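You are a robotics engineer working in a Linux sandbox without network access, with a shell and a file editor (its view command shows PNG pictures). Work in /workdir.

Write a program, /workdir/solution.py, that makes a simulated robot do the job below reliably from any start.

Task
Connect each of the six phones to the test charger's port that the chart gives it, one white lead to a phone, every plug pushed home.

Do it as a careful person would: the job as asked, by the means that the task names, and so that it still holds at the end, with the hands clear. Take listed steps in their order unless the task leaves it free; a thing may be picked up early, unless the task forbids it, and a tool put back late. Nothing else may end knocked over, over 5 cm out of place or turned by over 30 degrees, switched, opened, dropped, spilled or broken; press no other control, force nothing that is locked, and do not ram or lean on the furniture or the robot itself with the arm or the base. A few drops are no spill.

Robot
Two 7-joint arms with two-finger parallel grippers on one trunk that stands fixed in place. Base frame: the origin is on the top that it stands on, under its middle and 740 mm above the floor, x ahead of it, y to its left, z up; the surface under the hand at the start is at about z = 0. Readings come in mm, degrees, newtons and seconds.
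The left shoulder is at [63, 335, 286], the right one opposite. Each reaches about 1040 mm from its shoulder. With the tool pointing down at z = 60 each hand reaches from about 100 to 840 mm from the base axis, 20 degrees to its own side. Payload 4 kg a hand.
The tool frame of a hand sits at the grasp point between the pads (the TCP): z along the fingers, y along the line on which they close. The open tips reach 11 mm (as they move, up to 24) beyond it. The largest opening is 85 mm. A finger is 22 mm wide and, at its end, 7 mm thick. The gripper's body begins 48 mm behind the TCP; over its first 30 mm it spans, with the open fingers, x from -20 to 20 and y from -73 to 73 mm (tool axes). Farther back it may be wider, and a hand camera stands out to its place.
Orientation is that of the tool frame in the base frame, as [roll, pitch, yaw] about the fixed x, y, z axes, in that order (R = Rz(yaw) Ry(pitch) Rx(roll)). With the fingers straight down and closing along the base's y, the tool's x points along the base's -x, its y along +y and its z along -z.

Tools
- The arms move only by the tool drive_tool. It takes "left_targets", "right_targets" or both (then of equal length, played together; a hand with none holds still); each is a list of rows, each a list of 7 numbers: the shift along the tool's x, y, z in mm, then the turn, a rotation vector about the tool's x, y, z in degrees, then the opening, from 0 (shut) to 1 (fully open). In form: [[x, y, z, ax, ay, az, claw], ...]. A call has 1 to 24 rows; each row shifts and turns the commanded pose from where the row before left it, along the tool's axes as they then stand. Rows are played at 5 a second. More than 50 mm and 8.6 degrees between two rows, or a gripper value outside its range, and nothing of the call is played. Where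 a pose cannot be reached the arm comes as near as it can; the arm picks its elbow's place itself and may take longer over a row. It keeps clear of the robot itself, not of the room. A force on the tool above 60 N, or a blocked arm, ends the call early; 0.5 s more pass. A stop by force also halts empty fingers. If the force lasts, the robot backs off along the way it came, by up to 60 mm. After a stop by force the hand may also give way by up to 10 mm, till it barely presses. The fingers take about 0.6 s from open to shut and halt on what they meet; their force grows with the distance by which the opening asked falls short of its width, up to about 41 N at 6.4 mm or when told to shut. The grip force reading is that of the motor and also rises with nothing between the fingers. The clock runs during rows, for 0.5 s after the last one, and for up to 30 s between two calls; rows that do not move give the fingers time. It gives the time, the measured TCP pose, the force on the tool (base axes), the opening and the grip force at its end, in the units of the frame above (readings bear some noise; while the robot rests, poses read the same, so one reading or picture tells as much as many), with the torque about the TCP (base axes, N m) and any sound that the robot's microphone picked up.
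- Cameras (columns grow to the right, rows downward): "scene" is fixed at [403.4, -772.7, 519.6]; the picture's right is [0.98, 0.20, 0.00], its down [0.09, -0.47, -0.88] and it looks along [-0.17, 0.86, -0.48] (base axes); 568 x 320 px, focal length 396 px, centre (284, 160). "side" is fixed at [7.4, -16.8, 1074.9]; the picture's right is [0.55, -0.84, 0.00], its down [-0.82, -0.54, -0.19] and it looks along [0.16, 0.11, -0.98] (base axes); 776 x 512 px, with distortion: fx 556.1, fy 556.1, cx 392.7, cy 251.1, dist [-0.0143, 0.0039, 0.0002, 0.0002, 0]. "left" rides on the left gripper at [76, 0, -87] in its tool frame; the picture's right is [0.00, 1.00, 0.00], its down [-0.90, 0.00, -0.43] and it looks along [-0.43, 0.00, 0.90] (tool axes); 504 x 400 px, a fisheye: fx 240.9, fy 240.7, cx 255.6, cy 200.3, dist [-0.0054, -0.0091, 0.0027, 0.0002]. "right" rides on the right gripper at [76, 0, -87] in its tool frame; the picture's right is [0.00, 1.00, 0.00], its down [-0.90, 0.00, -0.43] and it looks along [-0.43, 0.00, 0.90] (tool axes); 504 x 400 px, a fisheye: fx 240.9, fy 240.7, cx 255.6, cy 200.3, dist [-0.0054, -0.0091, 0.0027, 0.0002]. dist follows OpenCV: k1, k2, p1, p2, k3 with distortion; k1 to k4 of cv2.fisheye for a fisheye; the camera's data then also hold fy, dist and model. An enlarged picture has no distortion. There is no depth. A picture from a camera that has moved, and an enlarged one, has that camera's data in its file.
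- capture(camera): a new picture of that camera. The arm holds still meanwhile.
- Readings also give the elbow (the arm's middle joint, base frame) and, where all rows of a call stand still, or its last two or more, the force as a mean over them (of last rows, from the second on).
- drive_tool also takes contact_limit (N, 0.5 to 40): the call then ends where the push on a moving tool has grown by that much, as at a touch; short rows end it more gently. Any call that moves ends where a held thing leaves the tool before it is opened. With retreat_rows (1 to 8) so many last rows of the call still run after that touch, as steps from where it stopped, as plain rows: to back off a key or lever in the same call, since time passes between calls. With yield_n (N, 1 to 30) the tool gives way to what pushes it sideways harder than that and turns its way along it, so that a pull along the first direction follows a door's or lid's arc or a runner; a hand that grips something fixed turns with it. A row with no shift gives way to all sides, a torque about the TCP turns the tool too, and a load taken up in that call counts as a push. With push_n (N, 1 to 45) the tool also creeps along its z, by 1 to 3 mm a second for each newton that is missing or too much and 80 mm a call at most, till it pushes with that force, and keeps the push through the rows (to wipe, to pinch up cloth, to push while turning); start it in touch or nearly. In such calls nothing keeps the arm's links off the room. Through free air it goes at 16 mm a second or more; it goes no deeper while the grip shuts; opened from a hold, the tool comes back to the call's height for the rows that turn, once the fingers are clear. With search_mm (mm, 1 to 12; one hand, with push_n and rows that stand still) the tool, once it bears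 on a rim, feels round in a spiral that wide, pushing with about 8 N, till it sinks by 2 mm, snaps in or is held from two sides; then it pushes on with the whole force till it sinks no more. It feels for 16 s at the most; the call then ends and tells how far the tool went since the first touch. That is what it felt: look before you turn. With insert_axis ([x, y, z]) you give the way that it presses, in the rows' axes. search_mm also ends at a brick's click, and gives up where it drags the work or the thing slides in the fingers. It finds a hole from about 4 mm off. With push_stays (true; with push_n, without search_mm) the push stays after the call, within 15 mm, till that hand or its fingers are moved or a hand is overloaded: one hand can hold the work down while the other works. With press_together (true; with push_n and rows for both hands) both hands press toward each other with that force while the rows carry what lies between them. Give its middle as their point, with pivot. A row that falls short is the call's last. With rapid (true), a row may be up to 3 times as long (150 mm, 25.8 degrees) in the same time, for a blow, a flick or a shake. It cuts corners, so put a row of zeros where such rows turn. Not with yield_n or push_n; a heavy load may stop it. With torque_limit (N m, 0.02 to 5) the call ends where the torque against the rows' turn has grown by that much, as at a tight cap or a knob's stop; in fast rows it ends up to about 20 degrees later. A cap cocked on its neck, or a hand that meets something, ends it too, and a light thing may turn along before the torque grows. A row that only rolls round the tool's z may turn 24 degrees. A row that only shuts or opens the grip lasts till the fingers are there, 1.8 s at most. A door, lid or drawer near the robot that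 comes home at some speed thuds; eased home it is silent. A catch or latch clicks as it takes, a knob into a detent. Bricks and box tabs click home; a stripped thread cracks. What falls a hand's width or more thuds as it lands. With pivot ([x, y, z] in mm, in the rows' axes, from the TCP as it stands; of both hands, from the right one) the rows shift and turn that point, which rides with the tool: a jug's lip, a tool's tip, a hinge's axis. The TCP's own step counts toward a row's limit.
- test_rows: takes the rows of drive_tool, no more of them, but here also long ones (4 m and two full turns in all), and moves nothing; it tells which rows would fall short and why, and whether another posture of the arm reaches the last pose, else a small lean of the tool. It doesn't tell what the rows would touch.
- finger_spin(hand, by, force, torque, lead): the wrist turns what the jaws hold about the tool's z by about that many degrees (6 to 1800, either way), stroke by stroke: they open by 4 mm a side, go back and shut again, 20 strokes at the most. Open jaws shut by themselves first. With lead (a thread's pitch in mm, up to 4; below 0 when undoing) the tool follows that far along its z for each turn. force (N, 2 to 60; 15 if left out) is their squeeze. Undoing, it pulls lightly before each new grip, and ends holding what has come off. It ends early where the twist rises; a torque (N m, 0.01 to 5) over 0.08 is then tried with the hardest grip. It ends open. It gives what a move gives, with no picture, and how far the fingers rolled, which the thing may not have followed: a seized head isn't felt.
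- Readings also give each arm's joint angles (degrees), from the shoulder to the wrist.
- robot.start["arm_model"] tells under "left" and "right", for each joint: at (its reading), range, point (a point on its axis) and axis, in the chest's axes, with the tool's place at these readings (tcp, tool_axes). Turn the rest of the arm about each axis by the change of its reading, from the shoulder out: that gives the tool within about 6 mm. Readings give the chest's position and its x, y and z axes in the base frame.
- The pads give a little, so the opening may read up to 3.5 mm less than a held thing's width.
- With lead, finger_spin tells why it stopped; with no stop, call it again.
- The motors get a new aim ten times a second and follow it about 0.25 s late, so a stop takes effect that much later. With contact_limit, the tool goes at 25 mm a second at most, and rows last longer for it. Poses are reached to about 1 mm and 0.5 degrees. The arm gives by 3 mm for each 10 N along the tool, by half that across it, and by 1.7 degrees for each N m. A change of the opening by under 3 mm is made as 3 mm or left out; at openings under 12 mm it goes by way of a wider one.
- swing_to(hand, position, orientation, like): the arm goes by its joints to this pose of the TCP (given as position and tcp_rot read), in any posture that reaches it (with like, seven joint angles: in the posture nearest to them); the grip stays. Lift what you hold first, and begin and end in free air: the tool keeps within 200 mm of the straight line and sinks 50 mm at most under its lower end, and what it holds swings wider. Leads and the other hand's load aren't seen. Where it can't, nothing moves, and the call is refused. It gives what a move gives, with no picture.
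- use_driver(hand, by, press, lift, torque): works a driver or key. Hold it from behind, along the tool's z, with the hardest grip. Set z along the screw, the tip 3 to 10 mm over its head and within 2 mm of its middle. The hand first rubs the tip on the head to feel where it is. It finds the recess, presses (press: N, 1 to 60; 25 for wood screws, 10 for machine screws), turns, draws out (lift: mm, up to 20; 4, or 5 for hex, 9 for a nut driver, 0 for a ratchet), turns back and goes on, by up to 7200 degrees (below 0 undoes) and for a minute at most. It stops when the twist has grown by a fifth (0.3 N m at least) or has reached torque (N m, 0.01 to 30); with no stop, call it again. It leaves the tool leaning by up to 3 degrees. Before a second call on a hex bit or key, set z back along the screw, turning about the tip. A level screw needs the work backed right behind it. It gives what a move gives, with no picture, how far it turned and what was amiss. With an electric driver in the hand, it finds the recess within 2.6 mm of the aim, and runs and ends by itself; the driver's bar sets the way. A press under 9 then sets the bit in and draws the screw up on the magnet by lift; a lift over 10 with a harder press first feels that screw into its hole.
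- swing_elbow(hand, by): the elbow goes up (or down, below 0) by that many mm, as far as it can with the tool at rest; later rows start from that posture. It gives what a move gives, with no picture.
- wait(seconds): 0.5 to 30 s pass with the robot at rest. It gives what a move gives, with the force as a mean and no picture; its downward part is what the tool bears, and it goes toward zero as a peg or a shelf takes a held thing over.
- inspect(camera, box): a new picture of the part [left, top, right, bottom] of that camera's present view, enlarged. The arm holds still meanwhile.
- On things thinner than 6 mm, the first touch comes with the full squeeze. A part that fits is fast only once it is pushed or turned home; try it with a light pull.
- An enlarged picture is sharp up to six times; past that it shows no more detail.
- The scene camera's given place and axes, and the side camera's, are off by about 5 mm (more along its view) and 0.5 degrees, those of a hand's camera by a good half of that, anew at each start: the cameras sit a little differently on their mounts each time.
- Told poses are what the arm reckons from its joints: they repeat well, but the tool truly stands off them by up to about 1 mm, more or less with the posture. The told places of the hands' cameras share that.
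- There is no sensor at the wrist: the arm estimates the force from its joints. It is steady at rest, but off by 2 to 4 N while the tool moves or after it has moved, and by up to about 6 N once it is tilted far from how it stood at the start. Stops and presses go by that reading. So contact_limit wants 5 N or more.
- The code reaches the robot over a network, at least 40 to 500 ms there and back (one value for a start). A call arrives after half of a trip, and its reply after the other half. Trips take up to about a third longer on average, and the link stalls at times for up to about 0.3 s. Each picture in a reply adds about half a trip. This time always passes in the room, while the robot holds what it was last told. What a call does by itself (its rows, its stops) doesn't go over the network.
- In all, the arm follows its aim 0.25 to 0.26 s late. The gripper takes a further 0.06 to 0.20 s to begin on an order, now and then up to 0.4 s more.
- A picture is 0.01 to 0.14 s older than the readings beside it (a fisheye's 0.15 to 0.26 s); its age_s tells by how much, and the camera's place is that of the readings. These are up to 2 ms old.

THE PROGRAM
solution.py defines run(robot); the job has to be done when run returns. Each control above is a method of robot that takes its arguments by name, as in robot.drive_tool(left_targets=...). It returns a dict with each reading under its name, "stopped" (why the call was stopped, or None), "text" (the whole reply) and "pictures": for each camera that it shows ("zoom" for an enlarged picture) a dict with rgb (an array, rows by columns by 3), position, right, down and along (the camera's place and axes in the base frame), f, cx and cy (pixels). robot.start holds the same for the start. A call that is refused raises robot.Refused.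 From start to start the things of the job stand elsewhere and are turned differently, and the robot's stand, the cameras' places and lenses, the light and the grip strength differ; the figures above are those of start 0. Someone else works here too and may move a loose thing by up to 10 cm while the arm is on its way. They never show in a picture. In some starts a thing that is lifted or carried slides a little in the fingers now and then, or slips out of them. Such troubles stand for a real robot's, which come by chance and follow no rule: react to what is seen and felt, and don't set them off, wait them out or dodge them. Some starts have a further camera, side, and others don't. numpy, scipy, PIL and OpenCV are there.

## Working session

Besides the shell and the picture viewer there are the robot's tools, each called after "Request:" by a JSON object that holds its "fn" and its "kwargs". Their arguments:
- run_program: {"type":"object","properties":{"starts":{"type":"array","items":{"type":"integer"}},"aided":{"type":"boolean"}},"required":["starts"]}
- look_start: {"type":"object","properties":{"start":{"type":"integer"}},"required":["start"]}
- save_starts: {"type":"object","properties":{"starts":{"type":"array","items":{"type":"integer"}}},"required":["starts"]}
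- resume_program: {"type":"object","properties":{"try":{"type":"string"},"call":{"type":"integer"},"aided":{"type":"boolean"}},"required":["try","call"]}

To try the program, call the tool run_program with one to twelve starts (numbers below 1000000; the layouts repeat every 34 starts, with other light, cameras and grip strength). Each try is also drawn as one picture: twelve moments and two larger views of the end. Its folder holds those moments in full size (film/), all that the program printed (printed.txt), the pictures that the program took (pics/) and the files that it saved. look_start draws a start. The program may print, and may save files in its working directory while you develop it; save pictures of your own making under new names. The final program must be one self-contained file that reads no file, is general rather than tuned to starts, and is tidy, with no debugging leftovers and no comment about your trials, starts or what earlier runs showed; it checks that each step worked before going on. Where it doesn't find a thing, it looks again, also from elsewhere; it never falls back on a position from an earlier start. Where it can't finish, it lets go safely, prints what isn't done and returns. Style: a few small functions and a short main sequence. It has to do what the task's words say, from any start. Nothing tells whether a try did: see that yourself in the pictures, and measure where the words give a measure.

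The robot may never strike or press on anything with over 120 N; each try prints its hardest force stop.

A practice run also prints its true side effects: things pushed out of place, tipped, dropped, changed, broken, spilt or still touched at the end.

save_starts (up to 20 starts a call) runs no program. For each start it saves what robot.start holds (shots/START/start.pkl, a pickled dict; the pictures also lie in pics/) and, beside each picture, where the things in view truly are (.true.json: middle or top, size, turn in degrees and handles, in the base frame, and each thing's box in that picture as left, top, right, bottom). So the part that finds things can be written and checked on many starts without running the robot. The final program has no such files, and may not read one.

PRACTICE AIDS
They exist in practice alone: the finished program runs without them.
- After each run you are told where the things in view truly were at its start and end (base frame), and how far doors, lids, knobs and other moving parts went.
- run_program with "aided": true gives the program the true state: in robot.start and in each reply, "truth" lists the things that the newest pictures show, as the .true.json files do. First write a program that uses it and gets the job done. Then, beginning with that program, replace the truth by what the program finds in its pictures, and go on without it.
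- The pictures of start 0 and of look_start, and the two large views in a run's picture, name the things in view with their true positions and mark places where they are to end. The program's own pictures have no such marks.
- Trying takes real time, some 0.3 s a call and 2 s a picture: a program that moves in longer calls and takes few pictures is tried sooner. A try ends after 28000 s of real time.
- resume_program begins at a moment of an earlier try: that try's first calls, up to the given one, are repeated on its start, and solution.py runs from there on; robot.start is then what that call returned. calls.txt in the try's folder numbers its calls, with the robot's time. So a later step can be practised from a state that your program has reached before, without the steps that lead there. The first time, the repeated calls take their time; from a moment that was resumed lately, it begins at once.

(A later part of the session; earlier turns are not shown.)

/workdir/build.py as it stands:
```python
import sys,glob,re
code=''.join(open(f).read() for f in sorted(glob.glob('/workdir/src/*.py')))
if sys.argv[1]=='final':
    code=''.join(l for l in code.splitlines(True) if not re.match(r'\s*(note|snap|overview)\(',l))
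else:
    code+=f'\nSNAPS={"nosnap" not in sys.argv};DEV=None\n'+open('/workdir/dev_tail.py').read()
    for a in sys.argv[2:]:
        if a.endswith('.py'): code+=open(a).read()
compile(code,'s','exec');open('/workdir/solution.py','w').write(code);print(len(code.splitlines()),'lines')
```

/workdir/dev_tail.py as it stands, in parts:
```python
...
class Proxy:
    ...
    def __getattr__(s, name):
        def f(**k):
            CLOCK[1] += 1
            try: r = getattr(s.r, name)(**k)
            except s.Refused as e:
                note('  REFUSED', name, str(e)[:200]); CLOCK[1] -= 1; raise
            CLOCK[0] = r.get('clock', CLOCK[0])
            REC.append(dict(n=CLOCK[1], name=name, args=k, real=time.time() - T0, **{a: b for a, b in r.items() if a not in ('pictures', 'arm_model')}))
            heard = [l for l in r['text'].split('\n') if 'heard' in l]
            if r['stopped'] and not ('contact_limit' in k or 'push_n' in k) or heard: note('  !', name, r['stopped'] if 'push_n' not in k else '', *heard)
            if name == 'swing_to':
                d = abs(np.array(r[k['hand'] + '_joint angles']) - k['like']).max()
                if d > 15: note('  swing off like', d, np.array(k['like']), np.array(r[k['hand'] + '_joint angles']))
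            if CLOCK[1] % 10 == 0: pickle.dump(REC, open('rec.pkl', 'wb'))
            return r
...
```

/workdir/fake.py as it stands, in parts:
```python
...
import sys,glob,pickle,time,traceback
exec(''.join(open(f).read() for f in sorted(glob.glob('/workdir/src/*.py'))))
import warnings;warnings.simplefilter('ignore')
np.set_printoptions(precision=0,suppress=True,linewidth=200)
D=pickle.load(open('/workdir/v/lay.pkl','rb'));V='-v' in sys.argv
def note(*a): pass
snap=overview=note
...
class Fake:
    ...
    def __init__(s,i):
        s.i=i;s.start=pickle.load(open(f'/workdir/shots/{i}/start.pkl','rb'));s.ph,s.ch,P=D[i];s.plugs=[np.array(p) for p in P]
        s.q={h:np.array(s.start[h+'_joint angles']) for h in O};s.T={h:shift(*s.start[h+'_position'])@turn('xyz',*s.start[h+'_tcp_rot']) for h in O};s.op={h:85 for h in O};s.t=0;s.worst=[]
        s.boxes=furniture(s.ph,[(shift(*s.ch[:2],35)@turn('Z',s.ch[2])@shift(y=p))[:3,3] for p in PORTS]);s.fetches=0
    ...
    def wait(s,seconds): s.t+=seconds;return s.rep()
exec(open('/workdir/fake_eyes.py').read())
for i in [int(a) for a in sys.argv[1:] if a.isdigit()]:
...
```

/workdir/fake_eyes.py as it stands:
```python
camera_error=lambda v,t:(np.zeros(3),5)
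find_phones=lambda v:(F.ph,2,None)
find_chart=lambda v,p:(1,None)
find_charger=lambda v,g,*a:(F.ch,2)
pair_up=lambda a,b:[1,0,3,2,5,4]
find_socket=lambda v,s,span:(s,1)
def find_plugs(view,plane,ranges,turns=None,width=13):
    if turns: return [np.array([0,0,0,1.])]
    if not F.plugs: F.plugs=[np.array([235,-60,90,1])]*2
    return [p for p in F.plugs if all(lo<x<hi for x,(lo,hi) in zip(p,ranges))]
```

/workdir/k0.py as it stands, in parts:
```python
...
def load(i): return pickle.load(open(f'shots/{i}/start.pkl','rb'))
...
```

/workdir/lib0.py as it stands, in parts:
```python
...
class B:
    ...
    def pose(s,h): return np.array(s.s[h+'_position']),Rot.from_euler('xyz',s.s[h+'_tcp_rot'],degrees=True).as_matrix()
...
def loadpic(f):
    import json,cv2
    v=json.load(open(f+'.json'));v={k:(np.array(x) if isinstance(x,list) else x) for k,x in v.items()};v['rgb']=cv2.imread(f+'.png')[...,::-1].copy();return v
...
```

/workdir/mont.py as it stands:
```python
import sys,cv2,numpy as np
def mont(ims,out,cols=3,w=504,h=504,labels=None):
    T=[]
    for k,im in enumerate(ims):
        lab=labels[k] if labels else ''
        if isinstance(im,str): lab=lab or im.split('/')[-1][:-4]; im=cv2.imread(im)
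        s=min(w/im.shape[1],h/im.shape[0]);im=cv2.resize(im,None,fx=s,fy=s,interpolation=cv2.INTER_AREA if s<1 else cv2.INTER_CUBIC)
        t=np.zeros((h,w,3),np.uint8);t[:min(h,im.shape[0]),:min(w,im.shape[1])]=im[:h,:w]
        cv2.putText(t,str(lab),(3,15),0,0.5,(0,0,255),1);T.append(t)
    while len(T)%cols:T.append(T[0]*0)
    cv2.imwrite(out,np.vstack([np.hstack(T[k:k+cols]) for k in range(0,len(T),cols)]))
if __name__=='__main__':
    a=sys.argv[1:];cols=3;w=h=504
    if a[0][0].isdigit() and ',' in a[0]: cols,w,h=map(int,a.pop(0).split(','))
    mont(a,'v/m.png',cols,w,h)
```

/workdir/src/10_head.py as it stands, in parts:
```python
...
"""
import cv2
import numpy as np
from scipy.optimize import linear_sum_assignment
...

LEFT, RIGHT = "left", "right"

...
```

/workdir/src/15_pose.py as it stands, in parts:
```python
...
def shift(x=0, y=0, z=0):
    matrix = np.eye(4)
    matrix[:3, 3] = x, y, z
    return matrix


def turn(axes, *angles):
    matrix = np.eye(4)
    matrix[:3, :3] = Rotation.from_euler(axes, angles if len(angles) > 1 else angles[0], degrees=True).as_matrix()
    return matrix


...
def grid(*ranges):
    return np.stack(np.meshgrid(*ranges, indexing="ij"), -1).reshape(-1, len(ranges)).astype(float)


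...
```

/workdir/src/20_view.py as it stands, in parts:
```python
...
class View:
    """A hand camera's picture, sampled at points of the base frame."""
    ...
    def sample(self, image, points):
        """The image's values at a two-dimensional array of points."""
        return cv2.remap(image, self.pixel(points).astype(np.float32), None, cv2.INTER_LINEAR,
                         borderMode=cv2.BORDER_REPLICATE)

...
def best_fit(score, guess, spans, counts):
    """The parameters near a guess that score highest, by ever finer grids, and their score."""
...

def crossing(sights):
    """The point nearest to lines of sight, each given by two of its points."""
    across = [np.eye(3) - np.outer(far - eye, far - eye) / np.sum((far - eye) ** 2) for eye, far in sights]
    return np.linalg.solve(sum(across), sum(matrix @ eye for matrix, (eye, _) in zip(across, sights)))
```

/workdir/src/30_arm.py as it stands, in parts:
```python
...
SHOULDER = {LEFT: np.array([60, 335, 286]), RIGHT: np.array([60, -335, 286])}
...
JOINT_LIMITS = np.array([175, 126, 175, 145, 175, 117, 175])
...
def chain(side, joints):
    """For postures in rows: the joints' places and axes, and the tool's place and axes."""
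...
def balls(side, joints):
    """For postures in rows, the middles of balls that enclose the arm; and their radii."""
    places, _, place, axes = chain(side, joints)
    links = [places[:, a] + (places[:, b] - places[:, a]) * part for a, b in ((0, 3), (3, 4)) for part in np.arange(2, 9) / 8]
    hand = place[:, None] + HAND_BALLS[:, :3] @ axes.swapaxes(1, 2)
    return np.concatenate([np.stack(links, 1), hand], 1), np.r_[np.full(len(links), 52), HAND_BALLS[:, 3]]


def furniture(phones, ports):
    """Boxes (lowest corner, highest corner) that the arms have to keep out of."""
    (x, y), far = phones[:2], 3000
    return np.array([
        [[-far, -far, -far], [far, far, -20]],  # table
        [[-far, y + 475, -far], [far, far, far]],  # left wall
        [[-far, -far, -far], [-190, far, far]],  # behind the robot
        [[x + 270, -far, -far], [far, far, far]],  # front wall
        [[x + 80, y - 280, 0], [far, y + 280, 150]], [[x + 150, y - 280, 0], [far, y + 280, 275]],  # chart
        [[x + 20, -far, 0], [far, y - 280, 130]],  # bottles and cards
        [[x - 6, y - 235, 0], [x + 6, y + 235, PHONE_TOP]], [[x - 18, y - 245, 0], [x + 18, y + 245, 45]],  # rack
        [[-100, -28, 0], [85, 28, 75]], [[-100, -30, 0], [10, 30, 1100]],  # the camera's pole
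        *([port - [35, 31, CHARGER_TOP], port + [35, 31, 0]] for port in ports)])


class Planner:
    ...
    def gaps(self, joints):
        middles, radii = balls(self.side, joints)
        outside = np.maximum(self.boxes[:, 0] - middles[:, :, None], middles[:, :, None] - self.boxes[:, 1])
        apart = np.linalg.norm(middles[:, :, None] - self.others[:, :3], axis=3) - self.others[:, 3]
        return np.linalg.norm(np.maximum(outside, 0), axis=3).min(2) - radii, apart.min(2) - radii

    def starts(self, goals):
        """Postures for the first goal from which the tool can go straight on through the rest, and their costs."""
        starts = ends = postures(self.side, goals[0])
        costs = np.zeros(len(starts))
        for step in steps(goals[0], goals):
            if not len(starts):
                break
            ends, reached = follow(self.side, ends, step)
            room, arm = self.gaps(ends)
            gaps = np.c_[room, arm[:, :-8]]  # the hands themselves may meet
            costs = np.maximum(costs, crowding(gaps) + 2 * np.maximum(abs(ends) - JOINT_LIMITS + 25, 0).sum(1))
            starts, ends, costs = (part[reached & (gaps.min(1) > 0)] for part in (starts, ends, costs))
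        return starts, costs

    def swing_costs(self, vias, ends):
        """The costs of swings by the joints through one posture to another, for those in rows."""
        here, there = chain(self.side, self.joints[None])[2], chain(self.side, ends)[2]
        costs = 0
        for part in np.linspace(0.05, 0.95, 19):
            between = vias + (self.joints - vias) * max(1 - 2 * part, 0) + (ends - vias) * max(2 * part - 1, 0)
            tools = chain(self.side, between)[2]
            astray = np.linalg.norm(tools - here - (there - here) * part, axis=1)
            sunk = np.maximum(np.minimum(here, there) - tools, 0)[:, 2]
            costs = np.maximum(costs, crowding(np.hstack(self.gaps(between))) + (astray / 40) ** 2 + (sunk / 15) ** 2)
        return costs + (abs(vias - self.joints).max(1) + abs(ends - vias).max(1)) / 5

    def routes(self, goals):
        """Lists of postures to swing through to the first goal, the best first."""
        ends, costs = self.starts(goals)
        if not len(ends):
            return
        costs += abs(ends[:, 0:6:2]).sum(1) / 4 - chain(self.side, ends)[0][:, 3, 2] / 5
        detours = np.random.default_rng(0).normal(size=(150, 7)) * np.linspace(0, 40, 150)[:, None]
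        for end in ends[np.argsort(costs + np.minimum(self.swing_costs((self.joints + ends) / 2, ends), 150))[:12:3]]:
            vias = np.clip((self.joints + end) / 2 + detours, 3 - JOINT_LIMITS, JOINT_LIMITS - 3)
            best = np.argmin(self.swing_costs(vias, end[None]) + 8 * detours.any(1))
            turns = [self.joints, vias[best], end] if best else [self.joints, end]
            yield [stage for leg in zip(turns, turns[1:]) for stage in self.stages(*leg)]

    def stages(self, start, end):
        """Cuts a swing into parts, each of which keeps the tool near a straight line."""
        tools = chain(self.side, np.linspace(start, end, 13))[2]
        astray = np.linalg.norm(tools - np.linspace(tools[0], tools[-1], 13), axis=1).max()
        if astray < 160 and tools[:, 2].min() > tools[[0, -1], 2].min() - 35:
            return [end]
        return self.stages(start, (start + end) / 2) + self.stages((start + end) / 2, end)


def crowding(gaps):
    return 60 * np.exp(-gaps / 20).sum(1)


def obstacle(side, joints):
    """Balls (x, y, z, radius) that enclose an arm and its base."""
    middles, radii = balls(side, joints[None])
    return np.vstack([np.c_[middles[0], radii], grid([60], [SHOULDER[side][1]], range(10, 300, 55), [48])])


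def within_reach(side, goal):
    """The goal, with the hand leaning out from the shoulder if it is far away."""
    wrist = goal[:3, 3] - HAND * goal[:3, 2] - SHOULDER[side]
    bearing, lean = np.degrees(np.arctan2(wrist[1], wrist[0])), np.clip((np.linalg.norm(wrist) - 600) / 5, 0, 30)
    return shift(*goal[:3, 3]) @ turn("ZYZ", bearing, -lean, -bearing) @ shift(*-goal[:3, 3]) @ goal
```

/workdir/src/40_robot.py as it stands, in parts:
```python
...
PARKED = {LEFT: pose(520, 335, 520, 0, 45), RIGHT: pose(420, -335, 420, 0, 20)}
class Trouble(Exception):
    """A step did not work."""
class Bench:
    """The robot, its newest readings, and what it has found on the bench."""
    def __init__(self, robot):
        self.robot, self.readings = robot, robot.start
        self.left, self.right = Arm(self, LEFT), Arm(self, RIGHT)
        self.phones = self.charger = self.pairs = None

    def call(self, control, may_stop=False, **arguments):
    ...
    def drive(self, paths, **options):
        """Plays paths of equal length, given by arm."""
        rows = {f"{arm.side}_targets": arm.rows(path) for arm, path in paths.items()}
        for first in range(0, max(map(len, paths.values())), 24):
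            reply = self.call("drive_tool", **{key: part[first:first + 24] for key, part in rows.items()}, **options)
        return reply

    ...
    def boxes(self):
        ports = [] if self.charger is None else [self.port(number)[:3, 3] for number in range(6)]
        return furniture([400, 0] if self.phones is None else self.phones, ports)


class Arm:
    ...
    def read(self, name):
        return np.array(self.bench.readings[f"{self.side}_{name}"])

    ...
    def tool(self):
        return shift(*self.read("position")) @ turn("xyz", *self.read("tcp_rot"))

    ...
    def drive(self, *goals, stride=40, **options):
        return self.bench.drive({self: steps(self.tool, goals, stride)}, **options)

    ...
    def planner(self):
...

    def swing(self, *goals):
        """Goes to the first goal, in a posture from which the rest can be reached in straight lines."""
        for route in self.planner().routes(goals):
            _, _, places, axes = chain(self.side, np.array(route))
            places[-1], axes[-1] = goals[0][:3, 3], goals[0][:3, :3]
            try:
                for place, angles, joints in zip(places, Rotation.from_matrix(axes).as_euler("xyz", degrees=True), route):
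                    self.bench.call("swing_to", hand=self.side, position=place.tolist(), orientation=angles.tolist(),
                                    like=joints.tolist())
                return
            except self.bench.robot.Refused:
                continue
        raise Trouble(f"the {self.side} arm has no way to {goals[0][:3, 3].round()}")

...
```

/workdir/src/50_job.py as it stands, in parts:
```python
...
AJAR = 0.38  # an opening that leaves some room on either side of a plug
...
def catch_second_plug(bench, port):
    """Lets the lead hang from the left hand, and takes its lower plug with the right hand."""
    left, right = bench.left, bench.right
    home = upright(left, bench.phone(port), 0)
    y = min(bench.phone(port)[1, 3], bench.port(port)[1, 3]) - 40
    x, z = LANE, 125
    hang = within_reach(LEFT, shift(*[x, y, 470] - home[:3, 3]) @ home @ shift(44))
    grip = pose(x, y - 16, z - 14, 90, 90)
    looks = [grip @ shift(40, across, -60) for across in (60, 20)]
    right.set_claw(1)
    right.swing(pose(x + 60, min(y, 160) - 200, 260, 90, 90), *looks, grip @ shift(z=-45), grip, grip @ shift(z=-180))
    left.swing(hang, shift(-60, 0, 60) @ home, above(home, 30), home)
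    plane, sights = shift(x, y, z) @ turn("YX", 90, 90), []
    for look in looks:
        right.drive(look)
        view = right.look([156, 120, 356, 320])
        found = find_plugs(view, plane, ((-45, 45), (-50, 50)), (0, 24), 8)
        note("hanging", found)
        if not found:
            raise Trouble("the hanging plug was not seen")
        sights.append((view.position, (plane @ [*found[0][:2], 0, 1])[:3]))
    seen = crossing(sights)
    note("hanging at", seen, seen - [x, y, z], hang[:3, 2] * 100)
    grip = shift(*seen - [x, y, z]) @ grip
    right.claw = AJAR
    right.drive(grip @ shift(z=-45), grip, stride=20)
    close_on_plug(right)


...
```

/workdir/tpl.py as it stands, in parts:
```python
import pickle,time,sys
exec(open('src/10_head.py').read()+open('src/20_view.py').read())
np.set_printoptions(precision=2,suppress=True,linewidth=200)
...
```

Request:
{"fn": "run_program", "kwargs": {"starts": [0,4,8], "aided": true}}

```text
start 0: the program ran to its end; ended at 97 s after 35 calls; force stops 0; side effects: cr lead4 b is still touched; picture: runs/015_start0/film.png
truly, at the start (base frame, mm): white charging lead middle [184.0, 283.0, 2.0]; charging lead plug middle [154.0, 182.0, 4.0], turned -16.0 degrees; charging lead plug middle [194.0, 170.0, 4.0], turned -16.0 degrees; white charging lead middle [239.0, 362.0, 2.0]; charging lead plug middle [210.0, 256.0, 4.0], turned -4.0 degrees; charging lead plug middle [252.0, 252.0, 4.0], turned -4.0 degrees; white charging lead middle [379.0, 320.0, 2.0]; charging lead plug middle [306.0, 240.0, 4.0], turned -34.0 degrees; charging lead plug middle [341.0, 216.0, 4.0], turned -34.0 degrees; white charging lead middle [82.0, -174.0, 2.0]; charging lead plug middle [97.0, -65.0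, 4.0], turned -19.0 degrees; charging lead plug middle [136.0, -79.0, 4.0], turned -19.0 degrees; white charging lead middle [217.0, -187.0, 2.0]; charging lead plug middle [185.0, -81.0, 4.0], turned 6.0 degrees; charging lead plug middle [227.0, -77.0, 4.0], turned 6.0 degrees; white charging lead middle [315.0, -290.0, 2.0]
truly, at the end (base frame, mm): white charging lead middle [184.0, 283.0, 2.0]; charging lead plug middle [154.0, 182.0, 4.0], turned -16.0 degrees; charging lead plug middle [194.0, 170.0, 4.0], turned -16.0 degrees; white charging lead middle [239.0, 362.0, 2.0]; charging lead plug middle [210.0, 256.0, 4.0], turned -4.0 degrees; charging lead plug middle [252.0, 252.0, 4.0], turned -4.0 degrees; white charging lead middle [379.0, 320.0, 2.0]; charging lead plug middle [306.0, 240.0, 4.0], turned -34.0 degrees; charging lead plug middle [341.0, 216.0, 4.0], turned -34.0 degrees; white charging lead middle [82.0, -174.0, 2.0]; charging lead plug middle [97.0, -65.0, 4.0], turned -19.0 degrees; charging lead plug middle [136.0, -79.0, 4.0], turned -19.0 degrees; white charging lead middle [273.0, 90.0, 324.0]; charging lead plug middle [270.0, 107.0, 127.0], turned 72.0 degrees; charging lead plug middle [308.0, 89.0, 446.0], turned -91.0 degrees; white charging lead middle [315.0, -290.0, 2.0]
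solution.py:712: UserWarning: Gimbal lock detected. Setting third angle to zero since it is not possible to uniquely determine all angles.
  catch_second_plug(bench, port)

start 4: the program ran to its end; ended at 108 s after 48 calls; force stops 0; side effects: cr lead4 a is still touched; picture: runs/015_start4/film.png
truly, at the start (base frame, mm): white charging lead middle [145.0, 407.0, 2.0]; charging lead plug middle [162.0, 298.0, 4.0], turned 20.0 degrees; charging lead plug middle [201.0, 312.0, 4.0], turned 20.0 degrees; white charging lead middle [263.0, 359.0, 2.0]; charging lead plug middle [245.0, 250.0, 4.0], turned 2.0 degrees; charging lead plug middle [287.0, 252.0, 4.0], turned 2.0 degrees; white charging lead middle [417.0, 382.0, 2.0]; charging lead plug middle [383.0, 279.0, 4.0], turned -11.0 degrees; charging lead plug middle [424.0, 271.0, 4.0], turned -11.0 degrees; white charging lead middle [164.0, -148.0, 2.0]; charging lead plug middle [178.0, -39.0, 4.0], turned -18.0 degrees; charging lead plug middle [218.0, -52.0, 4.0], turned -18.0 degrees; white charging lead middle [257.0, -146.0, 2.0]; charging lead plug middle [263.0, -35.0, 4.0], turned -14.0 degrees; charging lead plug middle [304.0, -46.0, 4.0], turned -14.0 degrees; white charging lead middle [427.0, -209.0, 2.0]
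truly, at the end (base frame, mm): white charging lead middle [145.0, 407.0, 2.0]; charging lead plug middle [162.0, 298.0, 4.0], turned 20.0 degrees; charging lead plug middle [201.0, 312.0, 4.0], turned 20.0 degrees; white charging lead middle [263.0, 359.0, 2.0]; charging lead plug middle [245.0, 250.0, 4.0], turned 2.0 degrees; charging lead plug middle [287.0, 252.0, 4.0], turned 2.0 degrees; white charging lead middle [417.0, 382.0, 2.0]; charging lead plug middle [383.0, 279.0, 4.0], turned -11.0 degrees; charging lead plug middle [424.0, 271.0, 4.0], turned -11.0 degrees; white charging lead middle [164.0, -148.0, 2.0]; charging lead plug middle [178.0, -39.0, 4.0], turned -18.0 degrees; charging lead plug middle [218.0, -52.0, 4.0], turned -18.0 degrees; white charging lead middle [276.0, 169.0, 325.0]; charging lead plug middle [309.0, 158.0, 446.0], turned -91.0 degrees; charging lead plug middle [269.0, 160.0, 127.0], turned 89.0 degrees; white charging lead middle [427.0, -209.0, 2.0]
solution.py:712: UserWarning: Gimbal lock detected. Setting third angle to zero since it is not possible to uniquely determine all angles.
  catch_second_plug(bench, port)

start 8: the program ran to its end; ended at 99 s after 36 calls; force stops 0; side effects: cr lead3 a is still touched; picture: runs/015_start8/film.png
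truly, at the start (base frame, mm): white charging lead middle [162.0, 283.0, 2.0]; charging lead plug middle [131.0, 177.0, 4.0], turned -5.0 degrees; charging lead plug middle [173.0, 174.0, 4.0], turned -5.0 degrees; white charging lead middle [219.0, 175.0, 2.0]; charging lead plug middle [210.0, 65.0, 4.0], turned 7.0 degrees; charging lead plug middle [252.0, 70.0, 4.0], turned 7.0 degrees; white charging lead middle [368.0, 322.0, 2.0]; charging lead plug middle [372.0, 212.0, 4.0], turned 13.0 degrees; charging lead plug middle [413.0, 222.0, 4.0], turned 13.0 degrees; white charging lead middle [172.0, -221.0, 2.0]; charging lead plug middle [192.0, -112.0, 4.0], turned -22.0 degrees; charging lead plug middle [231.0, -128.0, 4.0], turned -22.0 degrees; white charging lead middle [251.0, -297.0, 2.0]; charging lead plug middle [259.0, -187.0, 4.0], turned -15.0 degrees; charging lead plug middle [300.0, -198.0, 4.0], turned -15.0 degrees; white charging lead middle [375.0, -328.0, 2.0]
truly, at the end (base frame, mm): white charging lead middle [162.0, 283.0, 2.0]; charging lead plug middle [131.0, 177.0, 4.0], turned -5.0 degrees; charging lead plug middle [173.0, 174.0, 4.0], turned -5.0 degrees; white charging lead middle [219.0, 175.0, 2.0]; charging lead plug middle [210.0, 65.0, 4.0], turned 7.0 degrees; charging lead plug middle [252.0, 70.0, 4.0], turned 7.0 degrees; white charging lead middle [368.0, 322.0, 2.0]; charging lead plug middle [372.0, 212.0, 4.0], turned 13.0 degrees; charging lead plug middle [413.0, 222.0, 4.0], turned 13.0 degrees; white charging lead middle [277.0, 81.0, 324.0]; charging lead plug middle [309.0, 66.0, 446.0], turned -91.0 degrees; charging lead plug middle [268.0, 76.0, 126.0], turned 84.0 degrees; white charging lead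 middle [251.0, -297.0, 2.0]; charging lead plug middle [259.0, -187.0, 4.0], turned -15.0 degrees; charging lead plug middle [300.0, -198.0, 4.0], turned -15.0 degrees; white charging lead middle [375.0, -328.0, 2.0]
solution.py:712: UserWarning: Gimbal lock detected. Setting third angle to zero since it is not possible to uniquely determine all angles.
  catch_second_plug(bench, port)
```

```bash
cd /workdir; for i in 0 4; do cut -c1-200 runs/015_start$i/log.txt | grep -v "^    "; done; tail -2 runs/015_start8/log.txt; ls runs/015_start0/pics/*png runs/015_start4/pics/*png | xargs -n1 basename | tr '\n' ' '; grep -v " T " v/f.txt | cut -c1-150 | head -20
```

```text
  4    11 calibrate left [1.28 -3.3 3.6] 4.09
  8    19 calibrate right [0.35 0.48 0.03] 4.73
 10    21 survey [421.5 43.4 0.00] 1.77 1.10 [334.0 23.7 -1.17] 1.66
 12    34   swing off like 15.12 [-22.9 -2.3 -68.8 125.2 -2.6 55.7 -134.4] [-7.8 0.20 -54.0 124.2 0.30 55.8 -136.1]
 13    34 plugs right ([259.1 -195.9 104.0 0.94] [299.5 -185.1 104.0 0.93] [185.8 -83.9 95.6 0.93] [227.4 -79.9 95.6 0.93] [136.9 -81.0 72.0 0.91] [96.8 -68.7 72.9 0.90])
 16    42 pick [227.4 -79.9 95.6 0.93] ([227.3 -78.2 95.6 0.96])
 19    48 closed right [13.3]
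 27    73 closed left [13.3]
 35    97 hanging ()
 35    97 Traceback (most recent call last):
  File "solution.py", line 764, in run
  File "solution.py", line 724, in run
  File "solution.py", line 712, in connect
  File "solution.py", line 670, in catch_second_plug
<run_path>.Trouble: the hanging plug was not seen

 35    97 END real 182.29
  2     4   REFUSED swing_to it found no way there; nothing moved
  3     5   REFUSED swing_to it found no way there; nothing moved
  4     7   REFUSED swing_to it found no way there; nothing moved
  9    20 calibrate left [2.6 2.5 2.8] 4.57
 13    28 calibrate right [4.7 -1.6 -2.8] 4.66
 15    30 survey [468.7 95.6 -0.38] 1.68 1.01 [373.9 92.9 -0.61] 1.63
 18    44 plugs right ([262.9 -36.1 76.0 0.91] [217.7 -52.8 72.4 0.91] [303.4 -46.7 76.0 0.91] [177.9 -39.8 72.0 0.90] [386.2 -112.5 109.3 0.87] [426.2 -99.5 106.7 0.78])
 21    51 pick [262.9 -36.1 76.0 0.91] ([262.5 -35.8 76.0 0.94])
 24    57 closed right [12.9]
 26    60   REFUSED swing_to it found no way there; nothing moved
 32    80 closed left [12.9]
 40   102 hanging ([36.5 34.3 -9.0 0.79])
 42   104 hanging ([-7.0 3.1 -1.50 0.85])
 42   104 hanging at [299.4 24.4 208.6] [34.4 -133.5 83.6] [-0.00 -0.00 -100.0]
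 44   108 closed right [0.00]
 44   108 Traceback (most recent call last):
  File "solution.py", line 724, in run
  File "solution.py", line 712, in connect
  File "solution.py", line 677, in catch_second_plug
  File "solution.py", line 576, in close_on_plug
<run_path>.Trouble: the right hand did not get the plug

 44   108 END real 187.48

 36    99 END real 177.81
000_left.png 000_right.png 000_scene.png 000_side.png 006_zoom.png 011_zoom.png 013_right.png 018_right.png 022_right.png 030_zoom.png 032_zoom.png 047_zoom.png 000_left.png 000_right.png 000_scene.png 000_side.png 015_zoom.png 020_zoom.png 022_right.png 027_right.png 031_right.png 040_zoom.png 043_zoom.png 057_zoom.png 059_zoom.png   3 survey/park l swing room -19 (box2 ball6 at19) arm 257  [217. 372. 307.] [-22. -34. -20. 129.   5.  69. -53.]
  3 survey/park l swing room -13 (box2 ball6 at0) arm 210  [520. 335. 520.] [ -7. -10.  -6.  93.  -2.  52.   2.]
   3 TROUBLE no lead was found ['connect', 'take_lead'] [array([129., 491., -64.]), array([167., 510., -63.]), array([ 188.,  579., -112.]), array([ 2
   5 TROUBLE no lead was found ['connect', 'take_lead'] []
  6 take_lead/fetch/pick r swing room 4 (box7 ball21 at19) arm 88  [401. 261.  84.] [60. 65. -2. 39.  2. 77. 54.]
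  6 take_lead/fetch/pick r rows room 3 (box7 ball21 at2) arm 165  [401. 261.  39.] [60. 67. -2. 41.  2. 72. 54.]
  6 take_lead/fetch/pick r rows room 3 (box7 ball21 at1) arm 209  [401. 261.  24.] [60. 68. -2. 42.  2. 70. 54.]
  6 take_lead/fetch/pick/close_on_plug/set_claw r rows room 3 (box7 ball21 at1) arm 215  [401. 261.  24.] [60. 68. -2. 42.  2. 70. 54.]
  6 take_lead/fetch/pick r rows room 3 (box7 ball21 at0) arm 90  [281. 141. 404.] [ 64.  31.  -3.  47.   1. 102.  49.]
  7 take_lead/pick r swing room 13 (box7 ball22 at19) arm 360  [ 387. -192.   84.] [ 62.  39.  56. 121. 133. -46. 112.]
   10 TROUBLE no lead was found ['connect', 'take_lead'] [array([130., -10.,  80.]), array([89., -4., 80.])]
  11 take_lead/pick r swing room 15 (box7 ball22 at19) arm 205  [384.  78.  84.] [  54.   43.    4.   88.   -4.   50. -147.]
   11 TROUBLE no lead was found ['connect', 'take_lead'] [array([198., 408., -89.]), array([116., 434., -82.]), array([158., 439., -81.]), array([240.
   12 TROUBLE no lead was found ['connect', 'take_lead'] []
   13 TROUBLE no lead was found ['connect', 'take_lead'] []
   14 TROUBLE no lead was found ['connect', 'take_lead'] []
   15 TROUBLE no lead was found ['connect', 'take_lead'] []
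   16 TROUBLE no lead was found ['connect', 'take_lead'] []
   17 TROUBLE no lead was found ['connect', 'take_lead'] []
   18 TROUBLE no lead was found ['connect', 'take_lead'] []
```

```bash
cd /workdir; python3 mont.py 4,340,340 runs/015_start0/pics/0{06,30,32,47}_zoom.png runs/015_start4/pics/0{15,57,59}_zoom.png $(ls runs/015_start8/pics/*zoom.png | tail -1); cat runs/015_start4/calls.txt | head -14 | tr '\n' ';'
```

```text
1 3.5 s swing_to;2 5.0 s swing_to;3 7.1 s swing_to;4 8.5 s swing_to;5 12.0 s swing_to;6 14.9 s swing_to;7 17.9 s swing_to;8 19.6 s drive_tool;9 19.7 s inspect;10 21.6 s drive_tool;11 25.8 s swing_to;12 27.6 s drive_tool;13 27.8 s inspect;14 29.6 s drive_tool;
```

View /workdir/v/m.png

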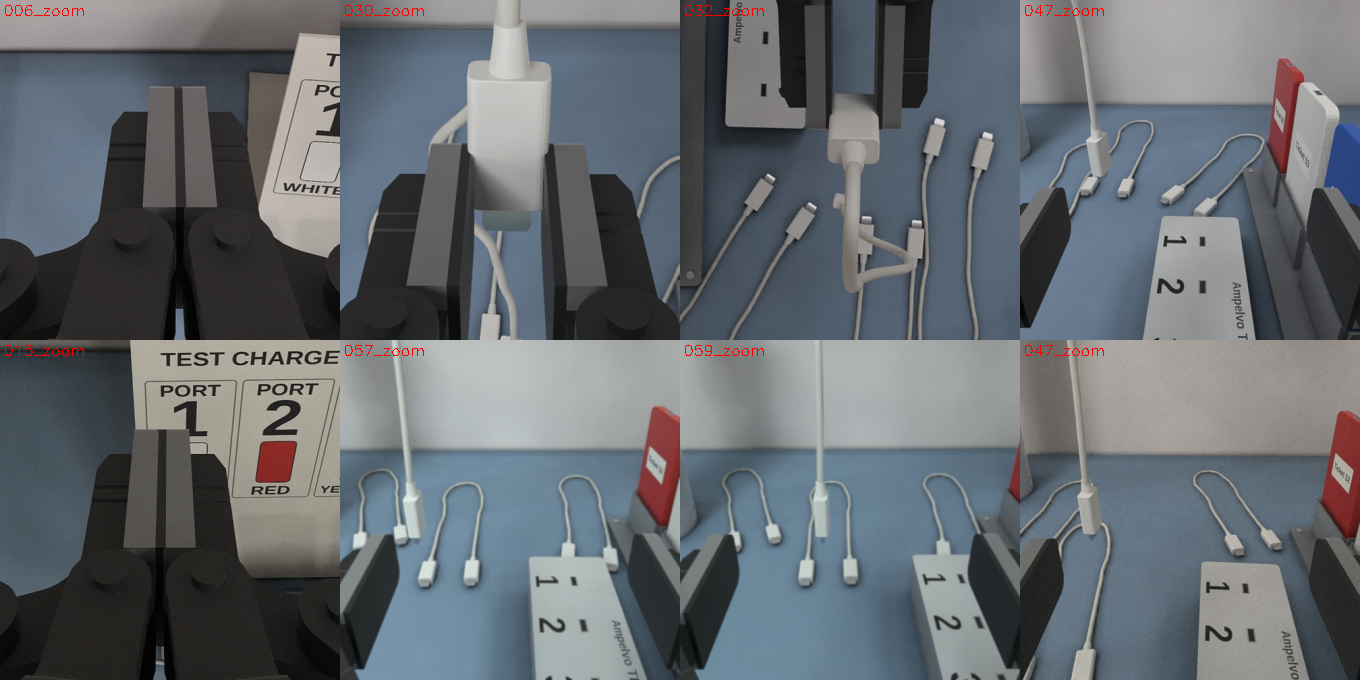

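```bash
cd /workdir; python3 - <<'E'
import pickle,numpy as np
np.set_printoptions(precision=0,suppress=True,linewidth=200)
s=pickle.load(open('shots/4/start.pkl','rb'));print(s['left_position'],s['left_joint angles'],s['right_position'])
for r in pickle.load(open('runs/015_start4/rec.pkl','rb')):
    if r['name']=='swing_to' and r['n']<30: h=r['args']['hand'];print(r['n'],r['clock'],h,np.array(r['args']['position']),np.array(r['args']['like']),np.array(r[h+'_joint angles']))
E
cat > tg.py <<'E'
import sys
sys.argv=['x'];exec(open('fake.py').read())
F=Fake(4);b=Bench(F)
for route in b.left.planner().routes([PARKED[LEFT]]):
    print('route');[print(q,chain(LEFT,q[None])[2][0]) for q in route]
E
python3 tg.py;  grep -v " T " v/f.txt | cut -c1-150 | head -20;
```

```text
[448.9, 467.8, 351.1] [2.5, 14.4, 29.5, 83.2, -7.1, 84.3, -153.0] [375.5, -4.1, 332.0]
1 3.5 left [185. 222. 344.] [  15.   -2.  -16.  107.   -6.   99. -107.] [  25.   -2.   -6.  107.   -5.   99. -106.]
2 5.0 left [187. 226. 344.] [  20.   -2.  -13.  107.   -4.   99. -108.] [  25.   -2.   -6.  107.   -4.   99. -107.]
3 7.1 left [178. 199. 353.] [   0.   -3.  -26.  107.  -13.   99. -101.] [  -1.   -3.  -26.  106.  -12.   99. -100.]
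4 8.5 left [177. 189. 360.] [ -4.  -5. -27. 107. -16.  99. -98.] [ -2.  -5. -25. 106. -15.  99. -98.]
5 12.0 left [-94. 312. 329.] [-11. -25. -84. 130. -26. 114. -44.] [-13. -21. -86. 129. -24. 113. -46.]
6 14.9 left [180.  86. 315.] [-48. -24. -67. 111. -35.  90.  -3.] [-49. -21. -68. 110. -32.  89.  -4.]
7 17.9 left [520. 335. 520.] [-86. -24. -50.  93. -45.  65.  37.] [-83. -20. -50.  92. -40.  63.  35.]
11 25.8 right [330. 100. 300.] [79. 22. -5. 95. 49. 66. 75.] [79. 22. -3. 96. 48. 65. 76.]
17 43.8 right [230. -94. 220.] [  38.    5.  -18.  119.    2.   56. -147.] [  38.    5.  -17.  119.    2.   56. -146.]
20 50.7 right [266. -23.  84.] [  61.   29.    6.  118.   -5.   34. -155.] [  61.   28.    7.  119.   -7.   34. -153.]
26 70.3 right [265. 136. 453.] [148. -28.  72. 110.  11.  22.  19.] [144. -30.  69. 112.  11.  22.  20.]
28 75.7 left [265. 185. 548.] [  7. -12.   5.  80. -31. 108.  78.] [  7. -12.   6.  80. -30. 109.  79.]
route
[  15.   -2.  -16.  107.   -6.   99. -107.] [185. 222. 344.]
[ 28. -18. -62. 130.  -4. 114. -61.] [ 18. 383. 355.]
[ 11. -14. -34. 111.  -3.  83. -30.] [196. 172. 333.]
[ -7. -10.  -6.  93.  -2.  52.   2.] [520. 335. 520.]
route
[  20.   -2.  -13.  107.   -4.   99. -108.] [187. 226. 344.]
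[ 37. -18. -55. 130.  -1. 114. -64.] [ 36. 387. 357.]
[ 24. -14. -23. 111.   1.  83. -33.] [204. 183. 340.]
[ 11. -10.   8.  93.   4.  52.  -3.] [520. 335. 520.]
route
[   0.   -3.  -26.  107.  -13.   99. -101.] [178. 199. 353.]
[ -2. -21. -82. 130. -19. 114. -49.] [-62. 345. 340.]
[-35. -19. -64. 111. -25.  86. -12.] [175. 115. 314.]
[-68. -17. -46.  93. -31.  58.  26.] [520. 335. 520.]
route
[ -4.  -5. -27. 107. -16.  99. -98.] [177. 189. 360.]
[-11. -25. -84. 130. -26. 114. -44.] [-94. 312. 329.]
[-48. -24. -67. 111. -35.  90.  -3.] [180.  86. 315.]
[-86. -24. -50.  93. -45.  65.  37.] [520. 335. 520.]
  3 survey/park l swing room -19 (box2 ball6 at19) arm 257  [217. 372. 307.] [-22. -34. -20. 129.   5.  69. -53.]
  3 survey/park l swing room -13 (box2 ball6 at0) arm 210  [520. 335. 520.] [ -7. -10.  -6.  93.  -2.  52.   2.]
   3 TROUBLE no lead was found ['connect', 'take_lead'] [array([129., 491., -64.]), array([167., 510., -63.]), array([ 188.,  579., -112.]), array([ 2
   5 TROUBLE no lead was found ['connect', 'take_lead'] []
  6 take_lead/fetch/pick r swing room 4 (box7 ball21 at19) arm 88  [401. 261.  84.] [60. 65. -2. 39.  2. 77. 54.]
  6 take_lead/fetch/pick r rows room 3 (box7 ball21 at2) arm 165  [401. 261.  39.] [60. 67. -2. 41.  2. 72. 54.]
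  6 take_lead/fetch/pick r rows room 3 (box7 ball21 at1) arm 209  [401. 261.  24.] [60. 68. -2. 42.  2. 70. 54.]
  6 take_lead/fetch/pick/close_on_plug/set_claw r rows room 3 (box7 ball21 at1) arm 215  [401. 261.  24.] [60. 68. -2. 42.  2. 70. 54.]
  6 take_lead/fetch/pick r rows room 3 (box7 ball21 at0) arm 90  [281. 141. 404.] [ 64.  31.  -3.  47.   1. 102.  49.]
  7 take_lead/pick r swing room 13 (box7 ball22 at19) arm 360  [ 387. -192.   84.] [ 62.  39.  56. 121. 133. -46. 112.]
   10 TROUBLE no lead was found ['connect', 'take_lead'] [array([130., -10.,  80.]), array([89., -4., 80.])]
  11 take_lead/pick r swing room 15 (box7 ball22 at19) arm 205  [384.  78.  84.] [  54.   43.    4.   88.   -4.   50. -147.]
   11 TROUBLE no lead was found ['connect', 'take_lead'] [array([198., 408., -89.]), array([116., 434., -82.]), array([158., 439., -81.]), array([240.
   12 TROUBLE no lead was found ['connect', 'take_lead'] []
   13 TROUBLE no lead was found ['connect', 'take_lead'] []
   14 TROUBLE no lead was found ['connect', 'take_lead'] []
   15 TROUBLE no lead was found ['connect', 'take_lead'] []
   16 TROUBLE no lead was found ['connect', 'take_lead'] []
   17 TROUBLE no lead was found ['connect', 'take_lead'] []
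   18 TROUBLE no lead was found ['connect', 'take_lead'] []
```

```bash
cd /workdir; pgrep -fa fake.py | head -3; cut -c1-150 v/f1.txt v/f2.txt | head; python3 - <<'E'
s=open('src/30_arm.py').read()
s=s.replace('''        return np.linalg.norm(np.maximum(outside, 0), axis=3).min(2) - radii, apart.min(2) - radii
''','''        trunk = np.concatenate([middles[:, :4], np.tile(base(self.side), (len(joints), 1, 1))], 1)
        own = np.linalg.norm(middles[:, -12:, None] - trunk[:, None], axis=3).min(2) - 50 - radii[-12:]
        return np.c_[own, np.linalg.norm(np.maximum(outside, 0), axis=3).min(2) - radii, apart.min(2) - radii]
''')
s=s.replace('''            room, arm = self.gaps(ends)
            gaps = np.c_[room, arm[:, :-8]]  # the hands themselves may meet
''','''            gaps = self.gaps(ends)[:, :-8]  # the hands themselves may meet
''')
s=s.replace("costs = np.maximum(costs, crowding(np.hstack(self.gaps(between))) + (astray / 40) ** 2 + (sunk / 15) ** 2)","costs += (crowding(self.gaps(between)) + (astray / 40) ** 2 + (sunk / 15) ** 2) / 8")
a=s.index("    def routes(");b=s.index("    def stages(")
s=s[:a]+'''    def route(self, goals, rank):
        """Postures to swing through to the first goal, by the best way or one of a lower rank; or none."""
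        ends, costs = self.starts(goals)
        if not len(ends):
            return []
        costs += abs(ends[:, 0:6:2]).sum(1) / 4 - chain(self.side, ends)[0][:, 3, 2] / 5
        end = ends[np.argsort(costs + np.minimum(self.swing_costs((self.joints + ends) / 2, ends), 200))[3 * rank % len(ends)]]
        detours = np.random.default_rng(rank).normal(size=(150, 7)) * np.linspace(0, 40, 150)[:, None]
        vias = np.clip((self.joints + end) / 2 + detours, 3 - JOINT_LIMITS, JOINT_LIMITS - 3)
        best = np.argmin(self.swing_costs(vias, end[None]) + 15 * detours.any(1))
        if best or rank:
            return self.stages(self.joints, vias[best]) + self.stages(vias[best], end)
        return self.stages(self.joints, end)

'''+s[b:]
a=s.index("def obstacle(");b=s.index("def within_reach(")
s=s[:a]+'''def obstacle(side, joints):
    """Balls (x, y, z, radius) that enclose an arm and its base."""
    middles, radii = balls(side, joints[None])
    return np.c_[np.vstack([middles[0], base(side)]), np.r_[radii, [48] * 6]]


'''+s[b:]
s=s.replace('''def furniture(''','''def base(side):
    return np.linspace(SHOULDER[side] * [1, 1, 0], SHOULDER[side], 6)


def furniture(''')
open('src/30_arm.py','w').write(s)
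s=open('src/40_robot.py').read()
s=s.replace('''        for route in self.planner().routes(goals):
''','''        for rank in range(5):
            route = self.planner().route(goals, rank)
            if not route:
                break
''')
s=s.replace('''                for place, angles, joints in zip(places, Rotation.from_matrix(axes).as_euler("xyz", degrees=True), route):
''','''                for place, angles, joints in zip(places, Rotation.from_matrix(axes).as_euler("xyz", degrees=True), route):
''')
s=s.replace('''        self.phones = self.charger = self.pairs = None
''','''        self.phones = np.array([400, max(self.left.tool[1, 3] - 380, 0), 0])  # as near as the walls can be
        self.charger = self.pairs = None
''').replace("furniture([400, 0] if self.phones is None else self.phones, ports)","furniture(self.phones, ports)")
open('src/40_robot.py','w').write(s)
s=open('src/10_head.py').read()
s=s.replace("import cv2\n","import warnings\n\nimport cv2\n").replace('LEFT, RIGHT =','warnings.filterwarnings("ignore", "Gimbal lock")\n\nLEFT, RIGHT =')
open('src/10_head.py','w').write(s)
s=open('dev_tail.py').read()
s=s.replace("note('  REFUSED', name, str(e)[:200]); CLOCK[1] -= 1; raise","note('  REFUSED', name, str(e)[:60], *([np.array(REC[-1][k['hand']+'_joint angles']) if REC and 'left_position' in REC[-1] else '', np.array(k['like']), np.array(k['position'])] if 'like' in k else [])); CLOCK[1] -= 1; raise")
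s=s.replace("d = abs(np.array(r[k['hand'] + '_joint angles']) - k['like']).max()\n                if d > 15:","d = abs(np.array(r[k['hand'] + '_joint angles']) - k['like']).max()\n                if d > 30:")
open('dev_tail.py','w').write(s)
s=open('src/20_view.py').read()
a=s.index("def crossing(")
s=s[:a]+'''def outline(view, plug):
    """Points in a plane through a plug that faces the camera, and how far the plug covers each, less the mean."""
    eye = np.linalg.solve(plug, [*view.position, 1])[:3]
    across = np.cross(eye, [0, 0, 1])
    axes = np.array([np.cross(across, eye), across])
    points = grid(np.arange(-40, 27, 1.5), np.arange(-13.5, 14, 1.5)) @ (axes / np.linalg.norm(axes, axis=1)[:, None])
    x, y, z = np.moveaxis(points + np.linspace(-0.2, 0.2, 81)[:, None, None] * (points - eye), -1, 0)
    body = np.max([abs(x) - 4, abs(y) - 6.5, abs(z) - 12], 0)
    cord = np.maximum(np.hypot(x, y) - np.where(z > -19, 2.7, 1.75), z)
    cover = np.clip(0.5 - np.minimum(body, cord).min(0) / 1.5, 0, 1)
    return points @ plug[:3, :3].T + plug[:3, 3], cover - cover.mean()


def locate_plug(views, plug, spans):
    """Where a plug in the air is, within spans of a guess along the guess's axes, and how well it fits."""
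    outlines = [outline(view, plug) for view in views]

    def score(offsets):
        fits = []
        for view, (points, cover) in zip(views, outlines):
            seen = view.sample(view.white, points + (offsets @ plug[:3, :3].T)[:, None])
            fits.append(seen @ cover / np.sqrt((seen.var(1) * len(cover) + 0.3) * (cover @ cover)))
        return np.mean(fits, 0)

    offset, fit = best_fit(score, [0, 0, 0], spans, np.minimum(spans, 8))
    return plug @ shift(*offset), fit
'''
open('src/20_view.py','w').write(s)
s=open('src/50_job.py').read()
a=s.index("    plane, sights =");b=s.index("    right.claw = AJAR")
s=s[:a]+'''    views = []
    for look in looks:
        right.drive(look)
        views.append(right.look([156, 120, 356, 320]))
    plug, fit = locate_plug(views, pose(x, y + 10, z, 0), (18, 40, 18))
    note("hanging at", plug[:3, 3], plug[:3, 3] - [x, y, z], fit, hang[:3, 2] * 100)
    if fit < 0.4:
        raise Trouble("the hanging plug was not seen")
    grip = shift(*plug[:3, 3] - [x, y, z]) @ grip
'''+s[b:]
open('src/50_job.py','w').write(s)
open('fake_eyes.py','a').write("locate_plug=lambda v,p,s:(p,1)\n")
E
cat > dv.py <<'E'
import glob,pickle,time,sys,json
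exec(''.join(open(f).read() for f in sorted(glob.glob('/workdir/src/*.py'))))
from lib0 import loadpic
np.set_printoptions(precision=2,suppress=True,linewidth=200)
def note(*a): print(*a)
def rec(run): return pickle.load(open(f'/workdir/runs/{run}/rec.pkl','rb'))
def toolof(r,h): return shift(*r[h+'_position'])@turn('xyz',*r[h+'_tcp_rot'])
def camerr(run):
    out={}
    for l in open(f'/workdir/runs/{run}/log.txt'):
        w=l.replace('[',' ').replace(']',' ').split()
        if len(w)>3 and w[2]=='calibrate': out[w[3]]=np.array(w[4:7],float)
    return out
def shots(run):
    """(rec entry, View, tools) for each picture of a run"""
    files=sorted(f[:-4] for f in glob.glob(f'/workdir/runs/{run}/pics/*.png') if '/000_' not in f);E=camerr(run);out=[];last=None
    for r in rec(run):
        if 'left_position' in r: last=r
        if r['name'] in('capture','inspect') and len(out)<len(files):
            h=r['args']['camera'];T={k:toolof(last,k) for k in(LEFT,RIGHT)}
            v=View(loadpic(files[len(out)]),T[h][:3,:3]@E.get(h,np.zeros(3)) if h in T else 0);v.file=files[len(out)]+'.png';v.cam=h;v.T=T;v.r=r;v.last=last;out.append(v)
    return out
E
python3 - <<'E'
exec(open('/workdir/dv.py').read())
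S=shots('015_start4');t=time.time()
print(locate_plug(S[-2:],pose(265,168,125,0),(18,40,18)),time.time()-t)
for run,y in(('015_start0',99),('015_start8',76)):
    S=shots(run);print(locate_plug(S[-1:],pose(265,y,125,0),(18,0,18)))
print(S[-1].r['truth'][:2] if isinstance(S[-1].r['truth'],list) else S[-1].r['truth'])
E
```

```text
3666 timeout 3000 python3 fake.py 0 1 2 3 4 5 6 7 8 9 10 11 12 13 14 15 16 -t
3669 timeout 3000 python3 fake.py 17 18 19 20 21 22 23 24 25 26 27 28 29 30 31 32 33 -t
(array([[  1.  ,   0.  ,   0.  , 267.58],
       [  0.  ,  -1.  ,  -0.  , 165.41],
       [  0.  ,   0.  ,  -1.  , 122.75],
       [  0.  ,   0.  ,   0.  ,   1.  ]]), np.float64(0.7487493094866748)) 1.3897650241851807
(array([[  1.  ,   0.  ,   0.  , 273.5 ],
       [  0.  ,  -1.  ,  -0.  ,  99.  ],
       [  0.  ,   0.  ,  -1.  , 129.58],
       [  0.  ,   0.  ,   0.  ,   1.  ]]), np.float64(0.6018990914622396))
(array([[  1.  ,   0.  ,   0.  , 268.67],
       [  0.  ,  -1.  ,  -0.  ,  76.  ],
       [  0.  ,   0.  ,  -1.  , 126.92],
       [  0.  ,   0.  ,   0.  ,   1.  ]]), np.float64(0.6897211716906859))
[{'name': 'white charging lead', 'centre': [162.0, 283.0, 2.0], 'corners': [[133.0, 195.0, 4.0], [175.0, 191.0, 4.0], [181.0, 359.0, 2.0], [152.0, 356.0, 2.0]], 'top_z': 4.0}, {'name': 'charging lead plug', 'centre': [131.0, 177.0, 4.0], 'size': [13.0, 8.0, 38.0], 'yaw': -5.0, 'tilt': 90, 'foot_top_z': [0.0, 8.0]}]
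```

```bash
cd /workdir; pkill -f fake.py; python3 - <<'E'
s=open('src/50_job.py').read()
s=s.replace("looks = [grip @ shift(40, across, -60) for across in (60, 20)]","looks = [grip @ shift(45, 60, -60), grip @ shift(10, 0, -55)]")
open('src/50_job.py','w').write(s)
E
OMP_NUM_THREADS=1 python3 fake.py 4 -t | cut -c1-150; python3 build.py dev
```

```text
4 [472.  95.   0.] [377.  95.  -0.] 12 T 619 cpu 27 fetches 0
799 lines
```

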